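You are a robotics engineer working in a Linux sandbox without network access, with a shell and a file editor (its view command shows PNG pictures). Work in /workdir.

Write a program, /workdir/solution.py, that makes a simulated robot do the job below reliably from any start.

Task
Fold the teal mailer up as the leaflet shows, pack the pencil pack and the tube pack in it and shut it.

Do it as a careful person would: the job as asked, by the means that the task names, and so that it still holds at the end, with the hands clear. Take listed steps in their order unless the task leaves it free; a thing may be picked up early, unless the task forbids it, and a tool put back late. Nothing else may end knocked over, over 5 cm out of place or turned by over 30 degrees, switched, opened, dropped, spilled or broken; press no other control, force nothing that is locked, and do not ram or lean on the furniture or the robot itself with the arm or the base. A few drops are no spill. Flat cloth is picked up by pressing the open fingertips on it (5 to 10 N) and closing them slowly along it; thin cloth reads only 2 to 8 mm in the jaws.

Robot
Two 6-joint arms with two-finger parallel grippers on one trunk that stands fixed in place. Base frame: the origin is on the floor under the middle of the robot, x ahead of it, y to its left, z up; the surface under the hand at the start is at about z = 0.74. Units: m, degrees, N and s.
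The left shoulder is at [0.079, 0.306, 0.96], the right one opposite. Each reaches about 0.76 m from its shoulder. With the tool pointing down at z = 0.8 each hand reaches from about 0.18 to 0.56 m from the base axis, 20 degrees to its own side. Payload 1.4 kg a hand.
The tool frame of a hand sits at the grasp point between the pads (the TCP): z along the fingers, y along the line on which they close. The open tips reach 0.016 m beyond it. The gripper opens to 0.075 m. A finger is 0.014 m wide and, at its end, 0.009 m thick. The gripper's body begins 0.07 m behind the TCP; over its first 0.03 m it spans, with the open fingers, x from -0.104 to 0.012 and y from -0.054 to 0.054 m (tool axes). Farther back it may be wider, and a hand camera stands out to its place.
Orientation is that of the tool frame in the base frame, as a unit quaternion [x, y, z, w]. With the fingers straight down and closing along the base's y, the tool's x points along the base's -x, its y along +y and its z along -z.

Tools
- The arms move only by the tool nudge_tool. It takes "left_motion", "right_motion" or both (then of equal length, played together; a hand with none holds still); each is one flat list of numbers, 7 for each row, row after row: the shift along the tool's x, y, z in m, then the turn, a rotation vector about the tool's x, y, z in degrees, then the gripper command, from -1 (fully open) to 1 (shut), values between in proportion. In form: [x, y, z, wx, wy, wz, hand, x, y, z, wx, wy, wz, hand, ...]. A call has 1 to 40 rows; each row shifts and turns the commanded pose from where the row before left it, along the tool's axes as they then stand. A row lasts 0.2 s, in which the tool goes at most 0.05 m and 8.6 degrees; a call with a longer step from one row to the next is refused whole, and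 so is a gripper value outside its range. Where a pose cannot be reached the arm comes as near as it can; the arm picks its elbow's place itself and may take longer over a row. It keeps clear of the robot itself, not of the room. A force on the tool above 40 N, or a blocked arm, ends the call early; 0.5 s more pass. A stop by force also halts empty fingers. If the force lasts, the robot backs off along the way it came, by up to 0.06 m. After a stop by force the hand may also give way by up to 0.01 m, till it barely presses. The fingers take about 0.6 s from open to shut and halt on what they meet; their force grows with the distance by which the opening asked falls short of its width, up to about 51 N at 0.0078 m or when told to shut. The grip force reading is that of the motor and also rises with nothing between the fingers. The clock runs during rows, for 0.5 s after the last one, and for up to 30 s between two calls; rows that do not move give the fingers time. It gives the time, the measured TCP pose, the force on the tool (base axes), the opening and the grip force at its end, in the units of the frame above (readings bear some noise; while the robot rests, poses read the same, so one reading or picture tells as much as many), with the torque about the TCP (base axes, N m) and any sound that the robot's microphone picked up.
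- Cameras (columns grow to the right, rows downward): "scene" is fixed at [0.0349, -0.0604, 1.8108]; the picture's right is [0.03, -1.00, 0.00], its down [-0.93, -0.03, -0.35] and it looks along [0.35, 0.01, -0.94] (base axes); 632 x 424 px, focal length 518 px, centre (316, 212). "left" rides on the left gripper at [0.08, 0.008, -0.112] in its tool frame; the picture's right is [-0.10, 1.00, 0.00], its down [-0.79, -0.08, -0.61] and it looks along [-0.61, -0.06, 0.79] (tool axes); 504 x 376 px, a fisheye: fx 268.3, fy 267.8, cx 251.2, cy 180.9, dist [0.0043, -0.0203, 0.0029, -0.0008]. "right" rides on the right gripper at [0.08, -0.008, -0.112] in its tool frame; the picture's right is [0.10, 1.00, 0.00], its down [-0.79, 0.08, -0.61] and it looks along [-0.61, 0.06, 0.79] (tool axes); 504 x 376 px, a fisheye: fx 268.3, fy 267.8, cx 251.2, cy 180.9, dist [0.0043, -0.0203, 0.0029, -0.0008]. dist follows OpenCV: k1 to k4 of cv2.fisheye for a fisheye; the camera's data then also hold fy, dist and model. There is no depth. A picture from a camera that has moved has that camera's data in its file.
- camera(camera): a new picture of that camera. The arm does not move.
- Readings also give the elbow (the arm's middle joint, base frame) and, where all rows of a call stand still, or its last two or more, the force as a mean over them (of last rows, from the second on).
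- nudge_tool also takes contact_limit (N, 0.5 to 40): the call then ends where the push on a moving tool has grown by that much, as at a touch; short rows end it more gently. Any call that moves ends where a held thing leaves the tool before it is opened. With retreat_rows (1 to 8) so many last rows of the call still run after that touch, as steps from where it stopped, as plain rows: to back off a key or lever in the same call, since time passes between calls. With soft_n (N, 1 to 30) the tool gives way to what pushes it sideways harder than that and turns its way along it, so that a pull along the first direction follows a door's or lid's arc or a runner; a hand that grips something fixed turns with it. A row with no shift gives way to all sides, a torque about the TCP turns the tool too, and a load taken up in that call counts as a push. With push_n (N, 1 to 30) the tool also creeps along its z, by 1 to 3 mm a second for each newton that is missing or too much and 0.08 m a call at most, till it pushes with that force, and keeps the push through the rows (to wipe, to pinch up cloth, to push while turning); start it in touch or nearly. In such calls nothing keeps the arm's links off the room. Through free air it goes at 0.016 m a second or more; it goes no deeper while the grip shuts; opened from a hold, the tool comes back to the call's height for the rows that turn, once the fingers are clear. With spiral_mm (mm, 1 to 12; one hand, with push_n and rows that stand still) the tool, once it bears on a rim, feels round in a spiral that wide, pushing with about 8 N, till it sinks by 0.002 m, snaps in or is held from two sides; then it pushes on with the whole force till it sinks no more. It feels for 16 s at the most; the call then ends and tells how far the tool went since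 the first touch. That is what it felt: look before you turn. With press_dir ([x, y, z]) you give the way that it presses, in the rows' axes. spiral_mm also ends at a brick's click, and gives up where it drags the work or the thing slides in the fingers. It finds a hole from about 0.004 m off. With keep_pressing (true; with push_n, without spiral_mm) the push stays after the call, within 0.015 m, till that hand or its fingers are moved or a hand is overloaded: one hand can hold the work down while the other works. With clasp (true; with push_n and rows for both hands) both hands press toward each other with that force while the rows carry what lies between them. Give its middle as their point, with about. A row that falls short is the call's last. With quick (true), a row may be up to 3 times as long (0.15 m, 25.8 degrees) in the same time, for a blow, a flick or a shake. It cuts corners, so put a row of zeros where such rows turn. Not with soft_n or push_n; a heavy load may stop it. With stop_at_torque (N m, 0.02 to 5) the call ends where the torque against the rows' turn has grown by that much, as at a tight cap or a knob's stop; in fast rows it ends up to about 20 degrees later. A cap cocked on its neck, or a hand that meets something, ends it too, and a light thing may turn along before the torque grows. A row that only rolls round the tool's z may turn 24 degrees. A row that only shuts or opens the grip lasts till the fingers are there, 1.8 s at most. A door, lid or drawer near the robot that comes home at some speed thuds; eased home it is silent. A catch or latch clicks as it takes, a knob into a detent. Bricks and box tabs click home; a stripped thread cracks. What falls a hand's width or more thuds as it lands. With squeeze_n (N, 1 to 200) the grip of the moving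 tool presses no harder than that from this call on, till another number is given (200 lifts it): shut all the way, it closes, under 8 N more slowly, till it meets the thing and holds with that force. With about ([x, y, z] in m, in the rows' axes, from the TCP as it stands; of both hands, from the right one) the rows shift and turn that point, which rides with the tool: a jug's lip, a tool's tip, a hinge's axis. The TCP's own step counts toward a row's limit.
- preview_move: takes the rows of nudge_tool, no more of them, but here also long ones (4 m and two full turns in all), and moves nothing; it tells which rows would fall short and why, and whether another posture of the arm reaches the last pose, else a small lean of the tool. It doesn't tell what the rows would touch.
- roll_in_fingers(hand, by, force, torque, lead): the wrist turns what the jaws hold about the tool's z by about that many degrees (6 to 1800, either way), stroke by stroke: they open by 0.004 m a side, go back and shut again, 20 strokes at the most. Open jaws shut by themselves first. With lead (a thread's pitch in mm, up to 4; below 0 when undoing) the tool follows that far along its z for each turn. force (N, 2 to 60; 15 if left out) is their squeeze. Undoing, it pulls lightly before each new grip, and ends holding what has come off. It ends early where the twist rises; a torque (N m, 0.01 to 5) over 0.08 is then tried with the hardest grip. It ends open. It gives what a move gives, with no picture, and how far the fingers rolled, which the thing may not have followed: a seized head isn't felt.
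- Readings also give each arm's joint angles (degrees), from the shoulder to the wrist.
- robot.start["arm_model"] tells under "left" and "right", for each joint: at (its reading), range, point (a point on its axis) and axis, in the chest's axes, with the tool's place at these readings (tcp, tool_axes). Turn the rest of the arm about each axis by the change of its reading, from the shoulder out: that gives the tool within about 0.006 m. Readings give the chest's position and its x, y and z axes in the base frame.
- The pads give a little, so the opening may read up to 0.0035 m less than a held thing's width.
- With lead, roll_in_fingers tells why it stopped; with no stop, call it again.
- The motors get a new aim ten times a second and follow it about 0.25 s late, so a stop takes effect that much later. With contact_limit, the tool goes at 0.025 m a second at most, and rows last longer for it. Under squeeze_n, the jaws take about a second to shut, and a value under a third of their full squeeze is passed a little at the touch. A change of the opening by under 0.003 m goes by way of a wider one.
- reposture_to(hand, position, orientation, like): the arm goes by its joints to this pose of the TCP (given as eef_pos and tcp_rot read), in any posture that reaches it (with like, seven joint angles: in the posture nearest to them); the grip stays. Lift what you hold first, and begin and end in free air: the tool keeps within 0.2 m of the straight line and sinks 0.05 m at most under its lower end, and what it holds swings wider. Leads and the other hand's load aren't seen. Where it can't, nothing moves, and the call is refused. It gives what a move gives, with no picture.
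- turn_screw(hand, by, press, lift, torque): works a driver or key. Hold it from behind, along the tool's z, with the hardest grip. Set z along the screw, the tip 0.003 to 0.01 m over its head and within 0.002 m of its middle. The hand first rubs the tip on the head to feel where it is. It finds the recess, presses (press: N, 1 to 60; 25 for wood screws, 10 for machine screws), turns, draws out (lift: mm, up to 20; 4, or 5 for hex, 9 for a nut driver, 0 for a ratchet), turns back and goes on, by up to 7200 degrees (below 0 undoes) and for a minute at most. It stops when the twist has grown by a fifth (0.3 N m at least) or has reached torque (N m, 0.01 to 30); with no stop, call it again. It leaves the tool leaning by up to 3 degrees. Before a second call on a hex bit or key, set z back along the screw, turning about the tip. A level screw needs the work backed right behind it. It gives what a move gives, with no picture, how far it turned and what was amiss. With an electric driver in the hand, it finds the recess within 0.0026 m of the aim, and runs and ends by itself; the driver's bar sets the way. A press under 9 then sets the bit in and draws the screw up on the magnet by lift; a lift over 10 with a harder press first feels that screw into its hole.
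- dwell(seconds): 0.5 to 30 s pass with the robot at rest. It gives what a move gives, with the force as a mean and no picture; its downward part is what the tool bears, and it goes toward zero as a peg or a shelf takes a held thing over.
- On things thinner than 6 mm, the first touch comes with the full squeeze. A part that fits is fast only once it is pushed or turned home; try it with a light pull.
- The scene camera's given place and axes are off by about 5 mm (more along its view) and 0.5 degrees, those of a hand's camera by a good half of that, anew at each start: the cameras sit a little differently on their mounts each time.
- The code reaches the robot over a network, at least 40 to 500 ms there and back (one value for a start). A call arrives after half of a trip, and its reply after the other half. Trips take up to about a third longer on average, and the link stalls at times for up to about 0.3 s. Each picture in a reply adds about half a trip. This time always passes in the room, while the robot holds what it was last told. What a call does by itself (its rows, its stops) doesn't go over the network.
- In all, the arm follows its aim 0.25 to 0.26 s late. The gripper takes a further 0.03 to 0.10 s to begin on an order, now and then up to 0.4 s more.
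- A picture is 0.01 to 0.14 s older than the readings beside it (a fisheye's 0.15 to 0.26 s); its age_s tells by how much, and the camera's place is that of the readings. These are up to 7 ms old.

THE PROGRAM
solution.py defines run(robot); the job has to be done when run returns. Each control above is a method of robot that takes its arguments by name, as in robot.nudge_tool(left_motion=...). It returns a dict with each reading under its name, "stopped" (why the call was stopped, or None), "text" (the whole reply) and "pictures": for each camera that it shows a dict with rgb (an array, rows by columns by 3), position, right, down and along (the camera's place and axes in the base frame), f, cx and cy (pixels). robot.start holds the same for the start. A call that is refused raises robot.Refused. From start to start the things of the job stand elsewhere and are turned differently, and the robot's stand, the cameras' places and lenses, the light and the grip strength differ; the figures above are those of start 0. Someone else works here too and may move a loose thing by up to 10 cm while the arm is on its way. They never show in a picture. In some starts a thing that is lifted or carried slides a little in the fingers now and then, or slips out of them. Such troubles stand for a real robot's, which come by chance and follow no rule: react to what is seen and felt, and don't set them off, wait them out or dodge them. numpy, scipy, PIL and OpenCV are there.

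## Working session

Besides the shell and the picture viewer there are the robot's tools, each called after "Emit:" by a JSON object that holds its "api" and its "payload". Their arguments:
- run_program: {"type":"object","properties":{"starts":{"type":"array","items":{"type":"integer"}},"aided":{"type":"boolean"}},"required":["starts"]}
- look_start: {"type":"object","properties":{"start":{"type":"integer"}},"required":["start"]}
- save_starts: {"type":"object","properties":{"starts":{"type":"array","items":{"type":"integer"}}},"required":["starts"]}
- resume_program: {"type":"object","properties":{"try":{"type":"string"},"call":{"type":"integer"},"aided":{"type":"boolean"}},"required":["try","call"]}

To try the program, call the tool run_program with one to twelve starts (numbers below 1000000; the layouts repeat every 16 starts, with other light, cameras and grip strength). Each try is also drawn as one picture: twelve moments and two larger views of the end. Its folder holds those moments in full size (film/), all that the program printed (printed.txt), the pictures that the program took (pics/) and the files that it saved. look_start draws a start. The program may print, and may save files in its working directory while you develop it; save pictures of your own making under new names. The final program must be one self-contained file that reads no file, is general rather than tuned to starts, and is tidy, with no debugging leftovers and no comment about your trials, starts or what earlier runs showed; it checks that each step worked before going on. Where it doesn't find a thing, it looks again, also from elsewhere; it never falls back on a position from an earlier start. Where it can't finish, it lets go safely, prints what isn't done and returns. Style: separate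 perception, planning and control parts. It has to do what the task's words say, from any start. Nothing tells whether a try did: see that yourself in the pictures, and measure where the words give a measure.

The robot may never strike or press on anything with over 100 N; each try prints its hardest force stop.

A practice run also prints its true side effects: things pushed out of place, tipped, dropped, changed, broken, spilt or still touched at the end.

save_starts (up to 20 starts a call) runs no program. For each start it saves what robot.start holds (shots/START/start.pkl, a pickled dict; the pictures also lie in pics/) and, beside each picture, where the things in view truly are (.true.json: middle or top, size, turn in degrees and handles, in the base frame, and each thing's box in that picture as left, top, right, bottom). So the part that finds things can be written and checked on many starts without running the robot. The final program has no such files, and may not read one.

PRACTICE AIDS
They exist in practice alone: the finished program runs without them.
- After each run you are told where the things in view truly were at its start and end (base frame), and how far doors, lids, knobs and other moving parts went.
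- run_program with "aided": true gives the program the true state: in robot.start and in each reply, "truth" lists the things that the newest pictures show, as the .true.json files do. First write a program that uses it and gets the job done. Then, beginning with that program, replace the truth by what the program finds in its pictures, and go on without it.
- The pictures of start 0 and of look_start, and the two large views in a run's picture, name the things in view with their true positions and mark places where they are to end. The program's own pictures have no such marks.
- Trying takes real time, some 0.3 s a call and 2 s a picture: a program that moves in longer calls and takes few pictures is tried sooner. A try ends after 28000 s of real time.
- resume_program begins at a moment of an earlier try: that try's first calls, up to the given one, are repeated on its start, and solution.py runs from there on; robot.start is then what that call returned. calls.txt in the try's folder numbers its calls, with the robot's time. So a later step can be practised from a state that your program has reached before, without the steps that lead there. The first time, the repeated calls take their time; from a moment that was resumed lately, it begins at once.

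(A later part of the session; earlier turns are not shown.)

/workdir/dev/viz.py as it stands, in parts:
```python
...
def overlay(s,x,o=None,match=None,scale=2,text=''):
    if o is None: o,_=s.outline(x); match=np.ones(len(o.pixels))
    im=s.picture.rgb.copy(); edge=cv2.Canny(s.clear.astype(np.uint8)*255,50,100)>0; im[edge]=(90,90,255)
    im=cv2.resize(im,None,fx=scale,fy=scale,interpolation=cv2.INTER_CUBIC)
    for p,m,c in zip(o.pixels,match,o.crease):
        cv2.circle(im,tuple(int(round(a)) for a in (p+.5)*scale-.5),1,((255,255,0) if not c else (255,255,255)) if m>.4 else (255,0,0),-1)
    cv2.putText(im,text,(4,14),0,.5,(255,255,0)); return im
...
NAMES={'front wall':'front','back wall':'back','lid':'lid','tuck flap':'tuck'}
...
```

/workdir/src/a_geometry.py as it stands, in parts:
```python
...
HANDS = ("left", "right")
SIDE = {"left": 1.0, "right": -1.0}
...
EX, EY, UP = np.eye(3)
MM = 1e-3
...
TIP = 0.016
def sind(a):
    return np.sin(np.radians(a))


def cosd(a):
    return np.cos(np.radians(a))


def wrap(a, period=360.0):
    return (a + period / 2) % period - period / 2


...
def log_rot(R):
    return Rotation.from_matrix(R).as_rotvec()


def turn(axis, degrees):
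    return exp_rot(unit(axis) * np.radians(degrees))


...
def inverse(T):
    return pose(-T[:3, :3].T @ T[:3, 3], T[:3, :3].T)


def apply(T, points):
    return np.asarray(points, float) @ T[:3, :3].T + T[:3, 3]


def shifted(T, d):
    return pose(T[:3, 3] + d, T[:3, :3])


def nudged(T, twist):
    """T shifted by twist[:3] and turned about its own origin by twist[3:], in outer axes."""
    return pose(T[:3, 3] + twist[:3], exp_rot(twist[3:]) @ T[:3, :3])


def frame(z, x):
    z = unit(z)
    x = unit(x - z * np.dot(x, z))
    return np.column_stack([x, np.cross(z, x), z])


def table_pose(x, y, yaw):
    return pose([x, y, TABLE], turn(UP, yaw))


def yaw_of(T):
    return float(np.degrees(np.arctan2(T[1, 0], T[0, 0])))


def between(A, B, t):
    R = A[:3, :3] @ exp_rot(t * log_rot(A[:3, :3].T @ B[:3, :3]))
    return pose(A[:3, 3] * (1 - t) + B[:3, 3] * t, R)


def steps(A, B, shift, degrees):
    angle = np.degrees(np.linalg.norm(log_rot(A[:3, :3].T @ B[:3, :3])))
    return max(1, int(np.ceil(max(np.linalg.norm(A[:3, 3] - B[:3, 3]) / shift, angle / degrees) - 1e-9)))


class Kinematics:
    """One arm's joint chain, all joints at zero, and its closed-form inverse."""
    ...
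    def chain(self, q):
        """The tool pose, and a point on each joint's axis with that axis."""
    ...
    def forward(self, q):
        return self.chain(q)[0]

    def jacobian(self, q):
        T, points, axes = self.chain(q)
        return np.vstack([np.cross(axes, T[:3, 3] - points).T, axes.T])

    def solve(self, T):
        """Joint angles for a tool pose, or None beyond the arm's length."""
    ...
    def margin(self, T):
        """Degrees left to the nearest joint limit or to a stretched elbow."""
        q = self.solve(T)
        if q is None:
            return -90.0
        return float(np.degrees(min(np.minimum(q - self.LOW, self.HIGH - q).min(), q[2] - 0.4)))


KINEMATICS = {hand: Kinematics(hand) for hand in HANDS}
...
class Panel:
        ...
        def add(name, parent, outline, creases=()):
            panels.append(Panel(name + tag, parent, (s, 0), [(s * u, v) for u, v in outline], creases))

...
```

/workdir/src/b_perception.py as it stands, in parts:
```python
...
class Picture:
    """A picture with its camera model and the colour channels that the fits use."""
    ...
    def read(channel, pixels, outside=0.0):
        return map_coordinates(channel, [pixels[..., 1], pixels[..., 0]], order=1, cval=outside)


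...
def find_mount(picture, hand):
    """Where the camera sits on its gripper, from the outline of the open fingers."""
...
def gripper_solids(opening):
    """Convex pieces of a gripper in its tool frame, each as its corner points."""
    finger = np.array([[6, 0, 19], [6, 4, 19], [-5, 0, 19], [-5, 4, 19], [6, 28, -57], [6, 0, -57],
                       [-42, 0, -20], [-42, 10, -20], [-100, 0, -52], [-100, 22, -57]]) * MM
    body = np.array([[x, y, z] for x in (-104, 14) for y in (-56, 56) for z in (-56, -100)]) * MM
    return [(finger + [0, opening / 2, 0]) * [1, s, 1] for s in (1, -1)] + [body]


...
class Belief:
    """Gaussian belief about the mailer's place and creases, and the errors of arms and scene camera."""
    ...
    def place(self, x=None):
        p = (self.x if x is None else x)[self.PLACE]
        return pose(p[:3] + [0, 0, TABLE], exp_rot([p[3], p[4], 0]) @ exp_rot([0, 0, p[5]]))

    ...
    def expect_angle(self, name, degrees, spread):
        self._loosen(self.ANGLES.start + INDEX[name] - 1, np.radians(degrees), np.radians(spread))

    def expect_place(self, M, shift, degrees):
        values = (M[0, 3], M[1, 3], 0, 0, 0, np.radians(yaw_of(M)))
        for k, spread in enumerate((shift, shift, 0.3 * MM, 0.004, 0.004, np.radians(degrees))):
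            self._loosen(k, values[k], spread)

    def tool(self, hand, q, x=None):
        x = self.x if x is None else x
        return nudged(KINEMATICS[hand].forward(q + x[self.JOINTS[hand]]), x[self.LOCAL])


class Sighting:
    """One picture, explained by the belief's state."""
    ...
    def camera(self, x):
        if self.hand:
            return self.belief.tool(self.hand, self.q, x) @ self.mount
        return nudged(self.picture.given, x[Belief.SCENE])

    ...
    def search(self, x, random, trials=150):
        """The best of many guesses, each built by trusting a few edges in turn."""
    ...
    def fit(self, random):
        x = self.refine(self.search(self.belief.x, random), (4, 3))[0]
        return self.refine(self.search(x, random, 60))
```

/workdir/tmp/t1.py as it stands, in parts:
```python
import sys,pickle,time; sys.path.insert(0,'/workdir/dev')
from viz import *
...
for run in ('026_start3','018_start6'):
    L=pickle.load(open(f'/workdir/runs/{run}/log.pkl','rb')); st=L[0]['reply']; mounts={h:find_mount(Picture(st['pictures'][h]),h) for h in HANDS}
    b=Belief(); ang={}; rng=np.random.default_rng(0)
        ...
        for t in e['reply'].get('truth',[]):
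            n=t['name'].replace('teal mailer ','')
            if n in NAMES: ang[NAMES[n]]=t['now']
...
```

View /workdir/tmp/a.png

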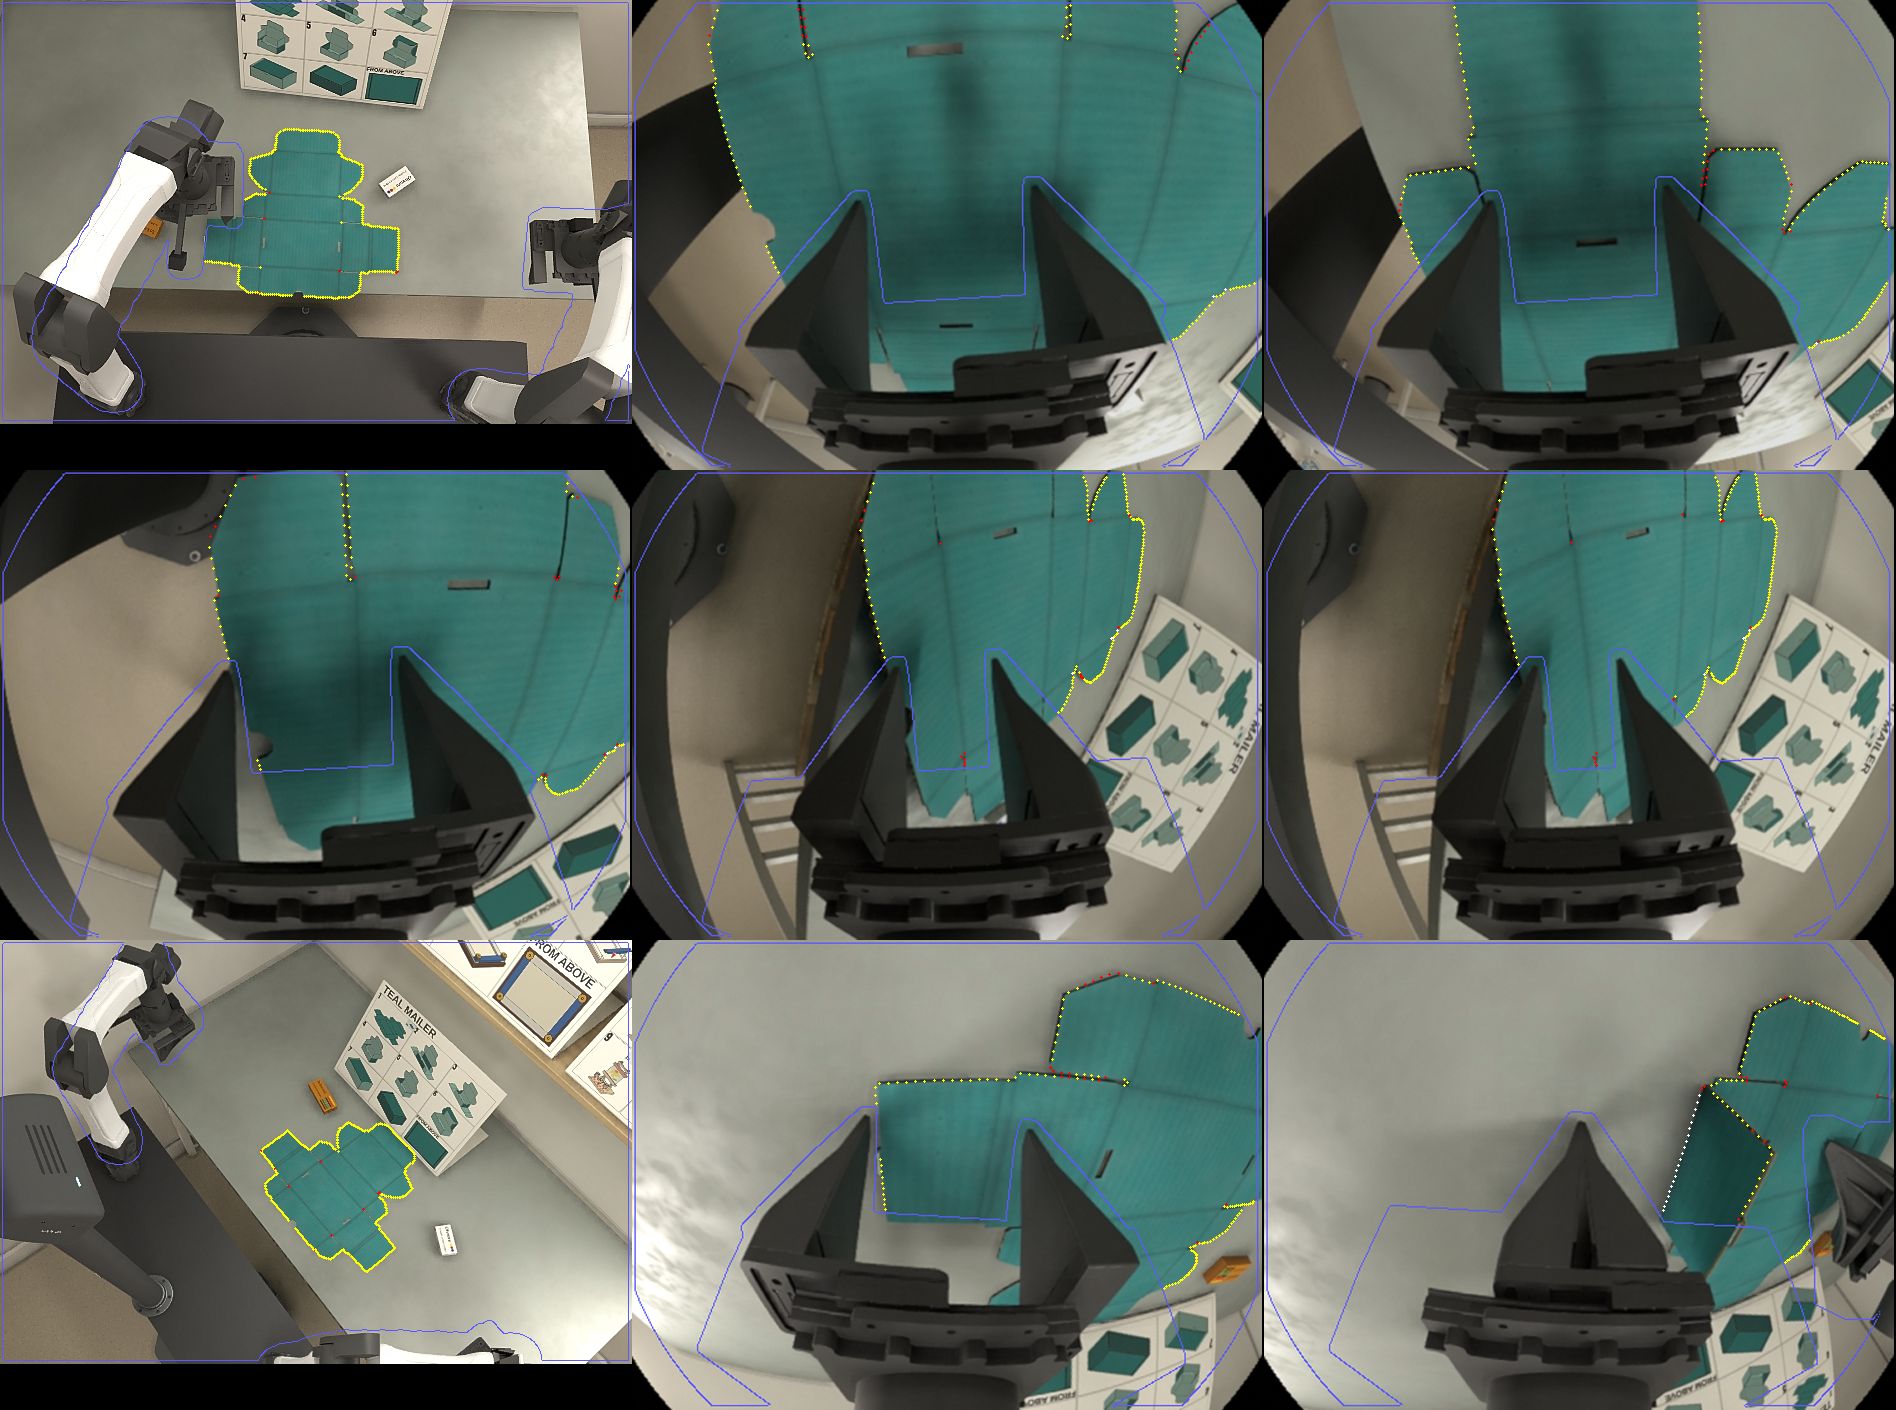

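```bash
cd /workdir; python3 - <<'E'
import re
s=open('src/b_perception.py').read()
s=s.replace("[6, 28, -57], [6, 0, -57],","[6, 28, -57], [6, 0, -57], [0, 28, -72], [0, 0, -72],")
s=s.replace("for x in (-104, 14) for y in (-56, 56) for z in (-56, -100)","for x in (-104, 8) for y in (-52, 52) for z in (-70, -100)")
s=s.replace('''    def tool(self, hand, q, x=None):''','''    def disturb(self, shift, degrees):
        for k, spread in ((0, shift), (1, shift), (5, np.radians(degrees))):
            self.P[k, k] += spread ** 2

    def tool(self, hand, q, x=None):''')
open('src/b_perception.py','w').write(s)
E
cat > src/c_control.py <<'E'
from b_perception import *
# ======================================================================================
# Control
# ======================================================================================

OPEN = 0.075
FINGER = 8 * MM
STIFFNESS = np.array([80, 80, 80, 25, 15, 10.0])
STICTION = np.radians([0.3, 1.0, 0.6, 0.55, 0.5, 0.4])


class Setback(Exception):
    """A step did not go as planned."""


class Way:
    """A true tool pose, the jaws' opening, and the force and torque to exert at a point of the tool."""

    def __init__(self, T, opening=None, force=(0, 0, 0), point=(0, 0, TIP), torque=(0, 0, 0)):
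        self.T, self.opening = T, opening
        self.force, self.point, self.torque = (np.array(v, float) for v in (force, point, torque))

    def toward(self, other, t):
        def mix(a, b):
            return a * (1 - t) + b * t

        point = mix(self.point, other.point)
        R = between(self.T, other.T, t)[:3, :3]
        p = mix(apply(self.T, point), apply(other.T, point)) - R @ point
        return Way(pose(p, R), mix(self.opening, other.opening), mix(self.force, other.force), point,
                   mix(self.torque, other.torque))


def reach(M, p, R, point=(0, 0, TIP), opening=None, force=(0, 0, 0), torque=(0, 0, 0)):
    """The way that puts a point of the tool at p with orientation R, all given in the frame M."""
    return Way(M @ pose(np.asarray(p, float) - R @ point, R), opening, M[:3, :3] @ force, point, M[:3, :3] @ torque)


class Arm:
    """What one arm was told and what it read, and how both differ from where the tool truly is."""

    def __init__(self, hand, belief, reply):
        self.hand, self.belief, self.kinematics = hand, belief, KINEMATICS[hand]
        self.local, self.drift = np.zeros(6), np.zeros(6)
        self.take(reply)
        self.restart(self.width)

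    def take(self, reply):
        self.read = pose(reply[self.hand + "_eef_pos"], Rotation.from_quat(reply[self.hand + "_tcp_rot"]).as_matrix())
        q = self.kinematics.solve(self.read)
        self.q = np.radians(np.delete(reply[self.hand + "_joint angles"], 2)) if q is None else q
        self.width = reply[self.hand + "_gripper_width"]
        self.force = np.array(reply[self.hand + "_force"])

    def restart(self, opening):
        self.told, self.way = self.read, Way(self.pose, opening)

    @property
    def offsets(self):
        return self.belief.x[Belief.JOINTS[self.hand]]

    @property
    def pose(self):
        return nudged(self.kinematics.forward(self.q + self.offsets), self.local)

    def joints_for(self, T):
        q = self.kinematics.solve(nudged(T, -self.local))
        if q is None or (q - self.offsets < Kinematics.LOW).any() or (q - self.offsets > Kinematics.HIGH).any():
            raise Setback(f"the {self.hand} hand cannot reach {np.round(T[:3, 3], 3)}")
        return q - self.offsets

    def rows(self, ways, shift, degrees, hold):
        """Commanded poses and grips along the ways, led on for the joints' friction and give."""
        path, last = [], self.way
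        for way in ways:
            way.opening = last.opening if way.opening is None else way.opening
            count = max(steps(last.T, way.T, shift, degrees), int(np.linalg.norm(way.force - last.force) / 5) + 1)
            path += [last.toward(way, (i + 1) / count) for i in range(count)]
            last = way
        joints = [self.joints_for(way.T) for way in [self.way] + path]
        rows, told = [], self.told
        for way, before, q in zip(path, joints, joints[1:]):
            self.drift = np.clip(self.drift + (q - before) / np.radians(0.1), -1, 1)
            wrench = np.concatenate([way.force, np.cross(way.T[:3, :3] @ way.point, way.force) + way.torque])
            aim = self.kinematics.forward(q + STICTION * self.drift + self.kinematics.jacobian(q).T @ wrench / STIFFNESS)
            count = steps(told, aim, 0.049, 8.5)
            grip = float(np.clip(1 - 2 * way.opening / OPEN, -1, 1))
            rows += [(between(told, aim, (i + 1) / count), grip) for i in range(count)]
            told = aim
        self.way = last
        return rows + rows[-1:] * hold

    def swing(self, goal):
        """Ways to a goal that turn each joint evenly, for moves through free air."""
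        a, b = self.kinematics.solve(self.way.T), self.kinematics.solve(goal.T)
        if b is None:
            raise Setback(f"the {self.hand} hand cannot reach {np.round(goal.T[:3, 3], 3)}")
        ways, count = [], steps(self.way.T, goal.T, 0.045, 8) + int(np.degrees(abs(b[5] - a[5])) > 180) * 20
        for t in np.arange(1, count) / count:
            T = self.kinematics.forward(a + (b - a) * t)
            T[2, 3] = max(T[2, 3], self.way.T[2, 3] * (1 - t) + goal.T[2, 3] * t)
            ways.append(Way(T, goal.opening))
        return ways + [goal]


class Rig:
    """The robot's two arms and three cameras."""

    def __init__(self, robot):
        self.robot, self.belief = robot, Belief()
        self.random = np.random.default_rng(0)
        self.arms = {hand: Arm(hand, self.belief, robot.start) for hand in HANDS}
        self.mounts = {hand: find_mount(Picture(robot.start["pictures"][hand]), hand) for hand in HANDS}

    def move(self, ways, shift=0.04, degrees=8, hold=0, **options):
        """Move one hand or both along their ways."""
        rows = {hand: self.arms[hand].rows(way if isinstance(way, list) else [way], shift, degrees, hold)
                for hand, way in ways.items()}
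        length = max(map(len, rows.values()))
        for first in range(0, length, 40):
            motions = {}
            for hand, path in rows.items():
                arm, numbers = self.arms[hand], []
                for T, grip in (path + path[-1:] * (length - len(path)))[first:first + 40]:
                    step = inverse(arm.told) @ T
                    numbers += [*step[:3, 3], *np.degrees(log_rot(step[:3, :3])), grip]
                    arm.told = T
                motions[hand + "_motion"] = [round(float(n), 6) for n in numbers]
            self._take(self.robot.nudge_tool(**motions, **options))

    def _take(self, reply):
        trouble = reply["stopped"]
        for hand, arm in self.arms.items():
            arm.take(reply)
            short = [reply[key] for key in reply if key.startswith(hand) and "out of reach" in key]
            if reply["stopped"] or short:
                arm.restart(arm.way.opening)
                trouble = trouble or f"the {hand} hand fell short: {short[0]}"
        if trouble:
            raise Setback(trouble)

    def sight(self, camera):
        picture = Picture(self.robot.camera(camera=camera)["pictures"][camera])
        arms = {hand: (arm.q, arm.width) for hand, arm in self.arms.items()}
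        return Sighting(self.belief, picture, arms, *((camera, self.mounts[camera]) if camera in HANDS else ()))

    def accept(self, sighting, x, P):
        """Take over a fit; the arms' ways keep meaning the poses that the arms are in."""
        before = {hand: arm.pose for hand, arm in self.arms.items()}
        self.belief.x, self.belief.P = x, P
        if sighting.hand:
            self.arms[sighting.hand].local = x[Belief.LOCAL].copy()
        for hand, arm in self.arms.items():
            arm.way.T = arm.pose @ inverse(before[hand]) @ arm.way.T

    def look(self, camera):
        sighting = self.sight(camera)
        x, P, outline, match = sighting.fit(self.random)
        self.accept(sighting, x, P)
        return sighting, outline, match
E
cat > dev/lab.py <<'E'
"""dev harness: logs, prints truth"""
import sys,pickle; sys.path.insert(0,'/workdir/dev')
from viz import *
from c_control import *
class Spy:
    def __init__(s,r): s.r=r; s.start=r.start; s.n=0; s.ang={}; s.M=None; s.tilt=0; s.things={}; s.last=r.start; s.log=[]; s.note(r.start); s.Refused=r.Refused
    def note(s,res):
        s.fresh=set()
        for t in res.get('truth',[]):
            n=t['name'].replace('teal mailer ',''); s.things[n]=t
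            if n in NAMES: s.ang[NAMES[n]]=t['now']; s.fresh.add(NAMES[n])
            if n=='teal mailer': s.M=table_pose(*t['centre'][:2],t['yaw']); s.tilt=t['tilt']; s.z=t['centre'][2]
        if 'left_eef_pos' in res: s.last=res
    def __getattr__(s,k):
        def call(**kw):
            res=getattr(s.r,k)(**kw); s.n+=1; s.note(res)
            if 'sound' in res or 'heard' in res.get('text',''): print('   SOUND',[(k,v) for k,v in res.items() if 'sound' in k or 'heard' in k])
            if k=='camera': s.log.append(dict(n=s.n,cam=kw['camera'],pic=res['pictures'][kw['camera']],state={k:v for k,v in s.last.items() if k not in('text','pictures','truth')},ang=dict(s.ang),fresh=s.fresh,M=s.M,tilt=s.tilt,things=dict(s.things)))
            return res
        return call
f0=lambda v:'['+' '.join('%.0f'%x for x in v)+']'
class Lab(Rig):
    def __init__(g,robot,state=None):
        g.spy=Spy(robot); super().__init__(g.spy); g.views=[]; g.cheat=True
        if state:
            d=pickle.load(open(state,'rb')); g.belief.x,g.belief.P,g.mounts=d['x'],d['P'],d['mounts']
            for h,a in g.arms.items(): a.local,a.drift,a.told,a.way=d[h]
            for k,v in d['ang'].items(): g.spy.ang.setdefault(k,v)
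            g.spy.n=d['n']; g.spy.M=d['M'] if g.spy.M is None else g.spy.M
    def mark(g,name):
        pickle.dump(dict(x=g.belief.x,P=g.belief.P,mounts=g.mounts,ang=g.spy.ang,n=g.spy.n,M=g.spy.M,**{h:(a.local,a.drift,a.told,a.way) for h,a in g.arms.items()}),open(name+'.st','wb')); print('MARK',name,g.spy.n)
    def truth_prior(g):
        g.belief.expect_place(g.spy.M,.001,.6)
        for k,v in g.spy.ang.items(): g.belief.expect_angle(k,v,1.5 if k in g.spy.fresh or abs(v)<1 else 8)
    def look(g,c):
        if g.cheat:
            pic=Picture(g.robot.camera(camera=c)['pictures'][c]); g.truth_prior()
            s=Sighting(g.belief,pic,{h:(a.q,a.width) for h,a in g.arms.items()},*((c,g.mounts[c]) if c in HANDS else ()))
            x,P,o,m=s.fit(g.random); g.accept(s,x,P)
        else: s,o,m=super().look(c)
        print('   look',c,len(m),'%.2f'%(m>.4).mean(),'local',f0(g.belief.x[40:43]*1e3),np.degrees(g.belief.x[43:]).round(1))
        Image.fromarray(overlay(s,g.belief.x,o,m,1.25 if c in HANDS else 1,'%d'%g.spy.n)).save('v%03d.png'%g.spy.n)
        return s,o,m
    @property
    def M(g): return g.spy.M if g.cheat else g.belief.place()
    def st(g,tag,hands='lr',only=None):
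        s=g.spy; M=s.M; out=[]
        for h,a in g.arms.items():
            if h[0] in hands:
                p=a.way.point; now=apply(inverse(M)@a.pose,p); want=apply(inverse(M)@a.way.T,p)
                out.append('|%s%s e%s F%s w%.0f'%(h[0].upper(),f0(now*1e3),f0((now-want)*1e3),f0(M[:3,:3].T@a.force),a.width*1e3))
        ang=' '.join('%s=%.0f%s'%(k,v,'' if k in s.fresh else '*') for k,v in sorted(s.ang.items()) if (abs(v)>1.5 if only is None else any(o in k for o in only)))
        print(s.n,tag,'t%.0f'%s.last['time'],f0([*M[:2,3]*1e3,yaw_of(M)])+('' if not s.tilt else 'tilt%d'%s.tilt),ang,*out)
    def snap(g,c,name=None):
        Image.fromarray(g.robot.camera(camera=c)['pictures'][c]['rgb']).save((name or 's%03d'%g.spy.n)+'.png')
    def save(g): pickle.dump(dict(log=g.spy.log,mounts=g.mounts),open('log.pkl','wb'))
def lab(robot,fn,state=None):
    g=Lab(robot,state)
    try: fn(g)
    except Setback as e: print('SETBACK',e); g.st('end')
    finally: g.save()
E
cat > dev/ops.py <<'E'
from lab import *
def lean_R(out,cam,lean):
    """closing axis along out; the hand's body leans toward out"""
    return turn(np.cross(UP,out),lean)@frame(-UP,np.asarray(cam,float))
def ysign(out,cam): return np.sign(frame(-UP,np.asarray(cam,float))[:,1]@out)
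def toward_robot(M,axis):
    axis=np.asarray(axis,float); return axis*-np.sign((M[:3,:3]@axis)[0])
def here(g,h,M,point): return apply(inverse(M)@g.arms[h].pose,point)
def park(g,*hands,z=.93):
    g.move({h:g.arms[h].swing(Way(pose([.30,.36*SIDE[h],z],frame(-UP,-EX)))) for h in hands})
def goto(g,h,way,rise=0.):
    g.move({h:g.arms[h].swing(way)})
def drag(g,h,p,cam,M1,N=16,op=.062):
    M=g.M; R=frame(-UP,np.asarray(cam,float)); p=np.array(p,float); pt=np.array([0,0,TIP])
    g.move({h:g.arms[h].swing(reach(M,p+[0,0,.07],R,opening=op))+[reach(M,p+[0,0,.03],R)]}); g.look(h); M=g.M
    g.move({h:[reach(M,p+[0,0,.008],R),reach(M,p+[0,0,.003],R,force=[0,0,-N])]},shift=.008); g.st('press',h[0])
    n=steps(M@pose(p),M1@pose(p),.06,25); sgn=np.sign(wrap(yaw_of(M1)-yaw_of(M)))
    for k in range(n):
        w=here(g,h,M,pt)[2]; ways=[]
        for t in (k+np.arange(1,6)/5)/n:
            Mk=between(M,M1,t); v=Mk[:3,:3].T@(apply(Mk,p)-apply(between(M,M1,t-.01),p)); om=np.radians(wrap(yaw_of(M1)-yaw_of(M)))*.01*.06
            d=np.hypot(np.linalg.norm(v),om)+1e-9
            ways.append(reach(Mk,p+[0,0,w],R,force=v/d*.37*N+[0,0,-N],torque=UP*om/d*.06*.37*N))
        g.move({h:ways},shift=.012,degrees=5); g.st('drag',h[0])
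    T=g.arms[h].pose; g.move({h:[Way(T,force=[0,0,-N/2]),Way(T),Way(shifted(T,[0,0,.07]))]},shift=.015); g.st('up',h[0])
def pinch(g,h,p,out,length,amax=42,N=27,S=9,a0=-3.5,cam=None):
    M=g.M; out=np.array(out,float); cam=toward_robot(M,np.cross(out,UP)) if cam is None else cam; d=OPEN
    p=np.array(p,float)+out*(length+.006-d-FINGER); sg=ysign(out,cam)
    pt=lambda dd: np.array([0,-sg*(dd/2+FINGER),TIP])
    def P(a,w,N=0,dd=d,op=None,q=None): return reach(M,(p if q is None else q)+[0,0,w],lean_R(out,cam,-a),pt(dd),dd if op is None else op,[0,0,-N])
    arm=g.arms[h]; now=lambda: here(g,h,M,pt(arm.width))
    g.move({h:arm.swing(P(a0,.07))+[P(a0,.022)]}); g.look(h); M=g.M
    g.move({h:P(a0,.010)},shift=.004); p-=(now()-p)*[1,1,0]*.7
    g.move({h:P(a0,.003,1)},shift=.002); g.st('touch',h[0])
    q=now(); g.move({h:[P(a0,0,N/2,q=q),P(a0,0,N,q=q)]}); g.st('press',h[0])
    g.move({h:P(a0,0,N,d-.005,length-.002,now())},squeeze_n=S,hold=4); g.st('squeeze',h[0])
    for a in np.linspace(a0,amax,5)[1:]:
        g.move({h:P(a,0,N,arm.width,length-.006,now())},degrees=3); g.st('lift',h[0])
    q=now()
    g.move({h:[P(amax,0,N*.6,arm.width,length-.006,q),P(amax,0,N*.6,arm.width,d,q)]},hold=3,squeeze_n=200)
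    g.move({h:[P(amax,0,0,q=q),P(amax,.004,q=q),P(amax-5,.025,q=q),P(0,.08,q=q)]},shift=.02); g.st('open',h[0])
def holder(g,h,p,out,lean=35,N=20,cam=None,look=True):
    """closed fingers press at p, the hand leaning toward out"""
    M=g.M; out=np.array(out,float); cam=toward_robot(M,np.cross(out,UP)) if cam is None else cam; p=np.array(p,float)
    R=lean_R(out,cam,lean); pt=np.array([0,ysign(out,cam)*FINGER,TIP]); p=p+out*FINGER*cosd(lean)
    g.move({h:g.arms[h].swing(reach(M,p+[0,0,.09],R,pt,0))+[reach(M,p+[0,0,.03],R,pt,0)]})
    if look: g.look(h); M=g.M
    g.move({h:reach(M,p+[0,0,.003],R,pt,0,[0,0,-2])},shift=.006)
    g.move({h:reach(M,here(g,h,M,pt),R,pt,0,[0,0,-N])}); g.st('hold',h[0])
def lift_off(g,h,up=.03,back=.08):
    a=g.arms[h]; T=a.pose
    return [Way(T,point=a.way.point),Way(shifted(T,UP*up)),Way(shifted(T,UP*up-T[:3,2]*back))]
class Sweeper:
    def __init__(s,g,h,hinge,out,cam=None):
        s.g,s.h,s.M,s.out=g,h,g.M,np.array(out,float); s.hinge=np.array(hinge,float)+[0,0,.0015]
        s.cam=toward_robot(s.M,np.cross(s.out,UP)) if cam is None else cam; s.pt=np.array([0,-ysign(s.out,s.cam)*FINGER,TIP])
    def at(s,x,w,lean,F=(0,0)): return reach(s.M,s.hinge+s.out*x+UP*w,lean_R(s.out,s.cam,lean),s.pt,0,s.out*F[0]+UP*F[1])
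    def polar(s,r,a,lean,F=0,Fr=0): return s.at(r*cosd(a),r*sind(a),lean,(-F*sind(a)-Fr*cosd(a),F*cosd(a)-Fr*sind(a)))
    def now(s):
        d=here(s.g,s.h,s.g.M,s.pt)-s.hinge; return 'r%.0f a%.0f'%(np.hypot(d@s.out,d[2])*1e3,np.degrees(np.arctan2(d[2],d@s.out))%360)
E
cat > solution.py <<'E'
import sys; sys.path.insert(0,'/workdir/dev')
from ops import *
def job(g):
    g.move({h:Way(shifted(g.arms[h].pose,[0,0,.001])) for h in HANDS}); g.look('scene')
    goal=table_pose(.39,-.05,0)
    drag(g,'left',[-.117,0,0],[-1,0,0],table_pose(.40,-.01,-45))
    drag(g,'left',[-.117,0,0],[-1,0,0],goal)
    g.mark('dragged')
    pinch(g,'left',[-.03,.209,0],[0,1,0],.051)
    park(g,'left')
    pinch(g,'right',[-.03,-.0515,0],[0,-1,0],.058)
    g.mark('pinched'); g.look('scene')
def run(robot): lab(robot,job)
E
```

```text
(no output)
```

Emit:
{"api": "run_program", "payload": {"starts": [3], "aided": true}}

```text
start 3: the program ran to its end; ended at 25 s after 14 calls; force stops 0; side effects: mailer left side is still touched; picture: runs/030_start3/film.png
truly, at the start (base frame, m): teal mailer middle [0.352, -0.003, 0.741], turned -92.0 degrees; pencil pack middle [0.392, 0.351, 0.748], turned 69.0 degrees; teal mailer inside top [0.356, -0.003, 0.743], turned -92.0 degrees; tube pack middle [0.495, -0.21, 0.748], turned 126.0 degrees; teal mailer left inner wall middle [0.357, 0.178, 0.741], turned to -0.0 degrees (shut 90.0, open 0.0); teal mailer left wall top middle [0.357, 0.147, 0.741], turned to -0.0 degrees (shut 90.0, open 0.0); teal mailer left outer wall middle [0.356, 0.114, 0.741], turned to -0.0 degrees (shut 90.0, open 0.0); teal mailer left back ear middle [0.434, 0.102, 0.741], turned to 0.0 degrees (shut 90.0, open 0.0); teal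 mailer left front ear middle [0.276, 0.106, 0.741], turned to -0.0 degrees (shut 90.0, open 0.0); teal mailer left lid wing middle [0.515, 0.09, 0.741], turned to 0.0 degrees (shut 90.0, open 0.0); teal mailer back wall middle [0.433, -0.006, 0.741], turned to -0.0 degrees (shut 90.0, open 0.0); teal mailer front wall middle [0.272, -0.001, 0.741], turned to 0.0 degrees (shut 90.0, open 0.0); teal mailer lid middle [0.511, -0.008, 0.741], turned to -0.0 degrees (shut 90.0, open 0.0); teal mailer right inner wall middle [0.347, -0.184, 0.741], turned to -0.0 degrees (shut 90.0, open 0.0); teal mailer tuck flap middle [0.587, -0.01, 0.741], turned to -0.0 degrees (shut 90.0, open 0.0); teal mailer right back ear middle [0.428, -0.113, 0.741], turned to 0.0 degrees (shut 90.0, open 0.0)
truly, at the end (base frame, m): teal mailer middle [0.35, -0.051, 0.742], turned -53.0 degrees; pencil pack middle [0.392, 0.351, 0.748], turned 69.0 degrees; teal mailer inside top [0.353, -0.048, 0.743], turned -53.0 degrees; tube pack middle [0.531, -0.208, 0.748], turned 89.0 degrees; teal mailer left outer wall middle [0.279, 0.043, 0.742], turned to -0.1 degrees (shut 90.0, open 0.0); teal mailer left wall top middle [0.26, 0.069, 0.742], turned to 0.7 degrees (shut 90.0, open 0.0); teal mailer left inner wall middle [0.241, 0.094, 0.742], turned to -0.0 degrees (shut 90.0, open 0.0); teal mailer left front ear middle [0.222, -0.012, 0.742], turned to 0.2 degrees (shut 90.0, open 0.0); teal mailer left back ear middle [0.349, 0.083, 0.742], turned to 0.1 degrees (shut 90.0, open 0.0); teal mailer front wall middle [0.286, -0.099, 0.742], turned to 0.2 degrees (shut 90.0, open 0.0); teal mailer back wall middle [0.414, -0.002, 0.742], turned to -0.2 degrees (shut 90.0, open 0.0); teal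 mailer left lid wing middle [0.419, 0.124, 0.742], turned to 0.1 degrees (shut 90.0, open 0.0); teal mailer lid middle [0.477, 0.045, 0.742], turned to 0.1 degrees (shut 90.0, open 0.0); teal mailer right front ear middle [0.351, -0.184, 0.742], turned to 0.0 degrees (shut 90.0, open 0.0); teal mailer right outer wall middle [0.42, -0.145, 0.742], turned to 0.1 degrees (shut 90.0, open 0.0); teal mailer right back ear middle [0.478, -0.089, 0.742], turned to 0.0 degrees (shut 90.0, open 0.0)
truly, parts that move: teal mailer left inner wall turns from 90 (shut) to 0 (open) degrees: -0 at the start, -0 to -0 on the way, -0 at the end; teal mailer left wall top turns from 90 (shut) to 0 (open) degrees: -0 at the start, -0 to 1 on the way, 0.7 at the end; teal mailer left outer wall turns from 90 (shut) to 0 (open) degrees: -0 at the start, -0.1 to -0 on the way, -0.1 at the end; teal mailer left back ear turns from 90 (shut) to 0 (open) degrees: 0 at the start, 0 to 0.1 on the way, 0.1 at the end; teal mailer left front ear turns from 90 (shut) to 0 (open) degrees: -0 at the start, -0 to 0.2 on the way, 0.2 at the end; teal mailer left lid wing turns from 90 (shut) to 0 (open) degrees: 0 at the start, 0 to 0.1 on the way, 0.1 at the end; teal mailer back wall turns from 90 (shut) to 0 (open) degrees: -0 at the start, -0.2 to -0 on the way, -0.2 at the end; teal mailer front wall turns from 90 (shut) to 0 (open) degrees: 0 at the start, 0 to 0.2 on the way, 0.2 at the end
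   look scene 324 0.98 local [0 0 0] [0. 0. 0.]
   look left 194 0.91 local [1 -0 0] [0.2 0.1 0.1]
5 press t10 [352 -3 -92]  |L[-119 -4 3] e[-2 -4 -0] F[1 -1 17] w62
6 drag t11 [358 -8 -82]  |L[-117 -7 2] e[-5 2 -0] F[-1 4 13] w62
7 drag t13 [361 -22 -71]  |L[-121 -15 3] e[-17 -5 0] F[-6 4 17] w61
8 up t16 [361 -22 -71]  |L[-124 -13 75] e[-3 2 2] F[-0 0 -1] w62
   look left 171 0.95 local [2 -0 -0] [0.3 0.3 0.1]
11 press t21 [361 -22 -71]  |L[-121 -4 2] e[-4 -4 -1] F[3 -2 18] w62
12 drag t23 [357 -31 -60]  |L[-121 -12 3] e[-14 2 1] F[-4 6 15] w62
13 drag t24 [350 -51 -53]  |L[-125 -22 5] e[-33 5 2] F[-6 7 17] w61
SETBACK the left hand fell short: row 1 (row 1: the arm would meet the robot's body; short by 0.01 m and 5.0 degrees)
14 end t25 [350 -51 -53]  |L[-125 -21 5] e[0 0 0] F[-4 6 17] w61 |R[274 -301 198] e[1 0 2] F[1 0 -0] w75
```

```bash
cd /workdir
cat > solution.py <<'E'
import sys; sys.path.insert(0,'/workdir/dev')
from ops import *
import re
def rowto(A,B,g=1):
    D=inverse(A)@B; return [float(v) for v in (*D[:3,3],*np.degrees(log_rot(D[:3,:3])),g)]
def job(g):
    rng=np.random.default_rng(1); out=[]; K=KINEMATICS['left']
    g.move({'right':g.arms['right'].swing(Way(pose([.2,-.62,.95],frame(-UP,-EX)))),'left':g.arms['left'].swing(Way(pose([.4,.15,.85],frame(-UP,-EX)),0))})
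    while len(out)<260:
        az=rng.uniform(0,360); R=turn([cosd(az),sind(az),0],rng.uniform(0,48))@frame(-UP,np.array([cosd(a:=rng.uniform(0,360)),sind(a),0]))
        y=rng.uniform(-.15,.45); z=.745+rng.uniform(0,.45)**2
        Ts=[pose(np.array([x,y,z])-R[:,2]*TIP,R) for x in np.linspace(.40,.05,8)]
        ok=[K.margin(T)>4 for T in Ts]; n=ok.index(False) if False in ok else 8
        if n<4: continue
        mid=K.forward((K.solve(Ts[0])+g.arms['left'].q)/2)
        t=g.robot.preview_move(left_motion=rowto(g.arms['left'].told,mid)+rowto(mid,Ts[0])+rowto(Ts[0],Ts[n-1]))['text']
        out.append((Ts[0],Ts[n-1],t))
    pickle.dump(out,open('body.pkl','wb'))
def run(robot): lab(robot,job)
E
```

```text
(no output)
```

Emit:
{"api": "run_program", "payload": {"starts": [3], "aided": true}}

```text
start 3: the program ran to its end; ended at 58 s after 261 calls; force stops 0; side effects: none; picture: runs/031_start3/film.png
truly, at the start (base frame, m): teal mailer middle [0.352, -0.003, 0.741], turned -92.0 degrees; pencil pack middle [0.392, 0.351, 0.748], turned 69.0 degrees; teal mailer inside top [0.356, -0.003, 0.743], turned -92.0 degrees; tube pack middle [0.495, -0.21, 0.748], turned 126.0 degrees; teal mailer left inner wall middle [0.357, 0.178, 0.741], turned to -0.0 degrees (shut 90.0, open 0.0); teal mailer left wall top middle [0.357, 0.147, 0.741], turned to -0.0 degrees (shut 90.0, open 0.0); teal mailer left outer wall middle [0.356, 0.114, 0.741], turned to -0.0 degrees (shut 90.0, open 0.0); teal mailer left back ear middle [0.434, 0.102, 0.741], turned to 0.0 degrees (shut 90.0, open 0.0); teal mailer left front ear middle [0.276, 0.106, 0.741], turned to -0.0 degrees (shut 90.0, open 0.0); teal mailer left lid wing middle [0.515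, 0.09, 0.741], turned to 0.0 degrees (shut 90.0, open 0.0); teal mailer back wall middle [0.433, -0.006, 0.741], turned to -0.0 degrees (shut 90.0, open 0.0); teal mailer front wall middle [0.272, -0.001, 0.741], turned to 0.0 degrees (shut 90.0, open 0.0); teal mailer lid middle [0.511, -0.008, 0.741], turned to -0.0 degrees (shut 90.0, open 0.0); teal mailer right inner wall middle [0.347, -0.184, 0.741], turned to -0.0 degrees (shut 90.0, open 0.0); teal mailer tuck flap middle [0.587, -0.01, 0.741], turned to -0.0 degrees (shut 90.0, open 0.0); teal mailer right back ear middle [0.428, -0.113, 0.741], turned to 0.0 degrees (shut 90.0, open 0.0)
truly, at the end (base frame, m): teal mailer middle [0.352, -0.003, 0.741], turned -92.0 degrees; pencil pack middle [0.392, 0.351, 0.748], turned 69.0 degrees; teal mailer inside top [0.356, -0.003, 0.743], turned -92.0 degrees; tube pack middle [0.495, -0.21, 0.748], turned 126.0 degrees; teal mailer left wall top middle [0.357, 0.147, 0.741], turned to -0.0 degrees (shut 90.0, open 0.0); teal mailer left inner wall middle [0.357, 0.178, 0.741], turned to -0.0 degrees (shut 90.0, open 0.0); teal mailer left outer wall middle [0.356, 0.114, 0.741], turned to -0.0 degrees (shut 90.0, open 0.0); teal mailer left back ear middle [0.434, 0.102, 0.741], turned to 0.0 degrees (shut 90.0, open 0.0); teal mailer left front ear middle [0.276, 0.106, 0.741], turned to -0.0 degrees (shut 90.0, open 0.0); teal mailer left lid wing middle [0.515, 0.09, 0.741], turned to 0.0 degrees (shut 90.0, open 0.0); teal mailer back wall middle [0.433, -0.006, 0.741], turned to -0.0 degrees (shut 90.0, open 0.0); teal mailer lid middle [0.511, -0.008, 0.741], turned to -0.0 degrees (shut 90.0, open 0.0); teal mailer front wall middle [0.272, -0.001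, 0.741], turned to 0.0 degrees (shut 90.0, open 0.0); teal mailer tuck flap middle [0.587, -0.01, 0.741], turned to -0.0 degrees (shut 90.0, open 0.0); teal mailer right back ear middle [0.428, -0.113, 0.741], turned to 0.0 degrees (shut 90.0, open 0.0); teal mailer right outer wall middle [0.349, -0.121, 0.741], turned to -0.0 degrees (shut 90.0, open 0.0)
truly, parts that move: teal mailer left inner wall turns from 90 (shut) to 0 (open) degrees: -0 at the start, -0 to -0 on the way, -0 at the end; teal mailer left wall top turns from 90 (shut) to 0 (open) degrees: -0 at the start, -0 to -0 on the way, -0 at the end; teal mailer left outer wall turns from 90 (shut) to 0 (open) degrees: -0 at the start, -0 to -0 on the way, -0 at the end; teal mailer left back ear turns from 90 (shut) to 0 (open) degrees: 0 at the start, 0 to 0 on the way, 0 at the end; teal mailer left front ear turns from 90 (shut) to 0 (open) degrees: -0 at the start, -0 to -0 on the way, -0 at the end; teal mailer left lid wing turns from 90 (shut) to 0 (open) degrees: 0 at the start, 0 to 0 on the way, 0 at the end; teal mailer back wall turns from 90 (shut) to 0 (open) degrees: -0 at the start, -0 to -0 on the way, -0 at the end; teal mailer front wall turns from 90 (shut) to 0 (open) degrees: 0 at the start, 0 to 0 on the way, 0 at the end
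```

```bash
cd /workdir; cat > tmp/body.py <<'E'
import sys,pickle,re; sys.path.insert(0,'/workdir/dev')
from viz import *
from collections import Counter
D=pickle.load(open('/workdir/runs/031_start3/body.pkl','rb')); B=[];F=[];C=Counter()
for A,Z,t in D:
    m=re.search(r'row (\d): ([^;]*); short by ([\d.]+) m and ([\d.]+)',t)
    C[(m[1],m[2][:40]) if m else 'ok']+=1
    if not m: F.append(Z)
    elif m[1]=='3' and 'body' in m[2]: B.append((shifted(Z,[float(m[3]),0,0]),float(m[4])))
print(C)
K=KINEMATICS['left']
def keys(T):
    j=K.chain(K.solve(T))[1]
    return np.vstack([apply(T,[[0,0,0],[.085,0,-.115],[-.044,0,-.085]]),j[5],j[3]])
for T,a in sorted(B,key=lambda b:b[0][1,3])[::5]: print(' '.join('[%4.0f %4.0f %4.0f]'%tuple(p*1e3) for p in keys(T)),a)
pickle.dump((B,F),open('/workdir/tmp/body.pkl','wb'))
E
python3 tmp/body.py
```

```text
Counter({('3', "the arm would meet the robot's body"): 224, 'ok': 36})
[ 264 -143  764] [ 169 -127  869] [ 299 -111  847] [ 291  -87  924] [ 280  -69  995] 0.0
[  84  -98  908] [ -32  -53  979] [  76 -127  998] [  38 -130 1070] [  38 -136 1144] 0.0
[ 242  -78  840] [ 141    9  891] [ 189 -113  911] [ 130 -108  966] [ 126  -88 1038] 0.0
[ 220  -58  767] [ 225   29  881] [ 219 -100  853] [ 220  -99  935] [ 219  -98 1009] 0.0
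[ 179  -44  785] [  99    2  894] [ 222  -41  870] [ 223  -25  950] [ 217  -14 1023] 0.0
[ 258  -18  782] [ 305   59  893] [ 223  -42  868] [ 217  -32  949] [ 213  -23 1022] 0.0
[ 187   -6  860] [ 171   78  974] [ 135  -42  932] [ 101  -38 1005] [ 100  -30 1079] 0.0
[ 177    5  792] [ 155   -7  932] [ 231   61  848] [ 255   89  920] [ 253   92  994] 0.0
[ 186   25  763] [ 141  105  872] [ 223    4  849] [ 231   16  929] [ 228   21 1003] 0.0
[ 226   37  803] [ 238  152  887] [ 202   24  895] [ 192   51  971] [ 180   73 1041] 0.0
[ 179   45  803] [ 188  147  903] [ 218   20  886] [ 243   35  962] [ 244   34 1036] 0.0
[ 181   73  761] [ 103   94  878] [ 226  115  834] [ 228  146  909] [ 215  158  981] 0.0
[ 177   83  848] [ 125   48  977] [ 237   93  922] [ 256   88 1001] [ 266   77 1073] 0.0
[ 174  105  855] [ 112  160  971] [ 233  141  921] [ 248  177  992] [ 242  181 1066] 0.0
[ 206  115  815] [ 271  237  851] [ 189  147  904] [ 199  200  964] [ 177  216 1033] 0.0
[ 249  123  782] [ 225  136  923] [ 225   43  829] [ 205    2  896] [ 217  -24  964] 0.0
[ 185  130  832] [ 149  195  954] [ 189   77  912] [ 180   65  992] [ 183   60 1066] 0.0
[ 185  142  769] [ 166  223  885] [ 225  110  850] [ 242  116  929] [ 248  111 1003] 0.0
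[ 177  158  801] [ 161  144  942] [ 234  212  855] [ 261  239  927] [ 278  234  999] 0.0
[ 211  164  831] [ 267  224  948] [ 180  130  915] [ 179  128  996] [ 179  127 1070] 0.0
[ 251  179  766] [ 170  118  866] [ 291  169  852] [ 289  146  930] [ 299  140 1003] 0.0
[ 183  191  766] [ 256  307  807] [ 219  189  855] [ 260  222  917] [ 287  212  985] 0.0
[ 211  207  784] [ 217  292  899] [ 219  163  869] [ 224  163  950] [ 228  161 1023] 0.0
[ 207  218  910] [ 213  174 1046] [ 186  283  977] [ 176  307 1054] [ 168  307 1128] 0.0
[ 175  222  855] [  91  210  970] [ 218  193  935] [ 218  173 1014] [ 227  165 1087] 0.0
[ 246  238  775] [ 260  309  898] [ 225  189  855] [ 216  183  936] [ 214  185 1010] 0.0
[ 203  252  931] [ 124  352  995] [ 150  222 1005] [  97  235 1065] [  78  269 1128] 0.0
[ 189  260  903] [ 115  315 1012] [ 223  242  990] [ 222  248 1071] [ 219  249 1145] 0.0
[ 287  277  779] [ 181  335  856] [ 294  269  874] [ 268  282  950] [ 243  284 1020] 0.0
[ 319  282  794] [ 183  277  837] [ 302  233  874] [ 253  203  932] [ 222  219  997] 0.0
[ 226  292  773] [ 189  158  805] [ 224  270  867] [ 212  218  928] [ 226  210 1000] 0.0
[ 203  303  764] [ 121  289  880] [ 248  307  849] [ 249  306  930] [ 250  306 1004] 0.0
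[ 220  315  912] [ 122  268 1004] [ 243  322 1004] [ 227  312 1083] [ 212  311 1156] 0.0
[ 252  319  856] [ 146  289  948] [ 277  309  948] [ 261  294 1026] [ 246  295 1099] 0.0
[ 214  331  841] [ 145  277  954] [ 224  379  923] [ 209  390 1002] [ 204  387 1076] 0.0
[ 184  335  786] [ 131  314  917] [ 235  370  858] [ 249  384  937] [ 264  391 1009] 0.0
[ 169  339  763] [ 177  429  873] [ 233  317  830] [ 271  331  901] [ 307  337  965] 0.0
[ 205  361  784] [ 205  305  915] [ 218  422  856] [ 226  440  935] [ 238  451 1007] 0.0
[ 185  371  796] [ 170  416  931] [ 226  317  863] [ 246  300  940] [ 263  300 1012] 0.0
[ 237  382  874] [ 148  311  960] [ 198  432  945] [ 150  440 1011] [ 138  421 1082] 0.0
[ 151  402  884] [ 143  290  973] [ 150  423  977] [ 148  402 1056] [ 138  390 1128] 0.0
[ 199  409  795] [ 235  326  906] [ 188  448  882] [ 192  445  963] [ 193  446 1037] 0.0
[ 177  418  855] [ 128  428  989] [ 234  384  923] [ 253  367 1001] [ 263  371 1074] 0.0
[ 223  424  787] [ 176  502  898] [ 218  379  871] [ 202  376  951] [ 189  369 1024] 0.0
[ 216  440  842] [ 113  356  894] [ 217  426  937] [ 187  393 1005] [ 155  370 1067] 0.0
```

```bash
cd /workdir; cat > tmp/body2.py <<'E'
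import sys,pickle,re; sys.path.insert(0,'/workdir/dev')
from viz import *
B,F=pickle.load(open('/workdir/tmp/body.pkl','rb')); Ts=np.array([b[0] for b in B]); Fs=np.array(F)
def dist(p,Ts):
    S=p[3:].reshape(-1,4); X=np.einsum('nij,kj->nki',Ts[:,:3,:3],S[:,:3])+Ts[:,None,:3,3]
    dx=X[...,0]-p[0]; dz=np.maximum(p[1]-X[...,2],X[...,2]-p[2])
    d=np.hypot(np.maximum(dx,0),np.maximum(dz,0))+np.minimum(np.maximum(dx,dz),0)-S[:,3]
    return d.min(1),d.argmin(1)
p0=np.r_[.14,.80,.90, 0,0,0,.03, .085,0,-.115,.04, -.044,0,-.08,.075, -.044,0,-.166,.06]
r=least_squares(lambda p:np.r_[dist(p,Ts)[0],np.minimum(dist(p,Fs)[0],0),(p-p0)*.05],p0,loss='soft_l1',f_scale=.004)
d,k=dist(r.x,Ts); print(r.x[:3],r.x[3:].reshape(-1,4),np.percentile(d*1e3,[0,2,10,50,90,98,100]),np.bincount(k),dist(r.x,Fs)[0].min())
for i in np.argsort(-d)[:6]: print(d[i].round(3),k[i],Ts[i][:3,3],Ts[i][:3,0],Ts[i][:3,2])
E
python3 tmp/body2.py
```

```text
[0.2264 0.7508 0.9307] [[-0.0096 -0.0018  0.0115 -0.0399]
 [ 0.0955  0.0054 -0.117  -0.055 ]
 [-0.0156  0.0089 -0.0804 -0.0239]
 [-0.0499 -0.0024 -0.1051 -0.0078]] [-61.2693 -22.1709 -10.378   -0.0379  15.0175  41.8685  49.2499] [66 33 61 64] -0.06607531234289217
0.049 0 [ 0.0721 -0.0525  0.9499] [-0.1361  0.9806 -0.1409] [ 0.4326 -0.0691 -0.899 ]
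0.048 2 [0.2517 0.3194 0.8565] [-0.9679 -0.1115 -0.2255] [ 0.2032  0.182  -0.9621]
0.047 0 [0.0742 0.1276 0.9414] [ 0.5237  0.6563 -0.5432] [ 0.1149 -0.6862 -0.7183]
0.045 0 [0.2199 0.3146 0.9116] [-0.8911 -0.3938 -0.2255] [ 0.1948  0.117  -0.9738]
0.043 0 [0.1686 0.2963 0.9468] [0.1168 0.9858 0.121 ] [ 0.2114  0.0944 -0.9728]
0.04 0 [0.2179 0.2599 0.8756] [-0.9684  0.2493 -0.0044] [ 0.0084  0.0151 -0.9999]
```

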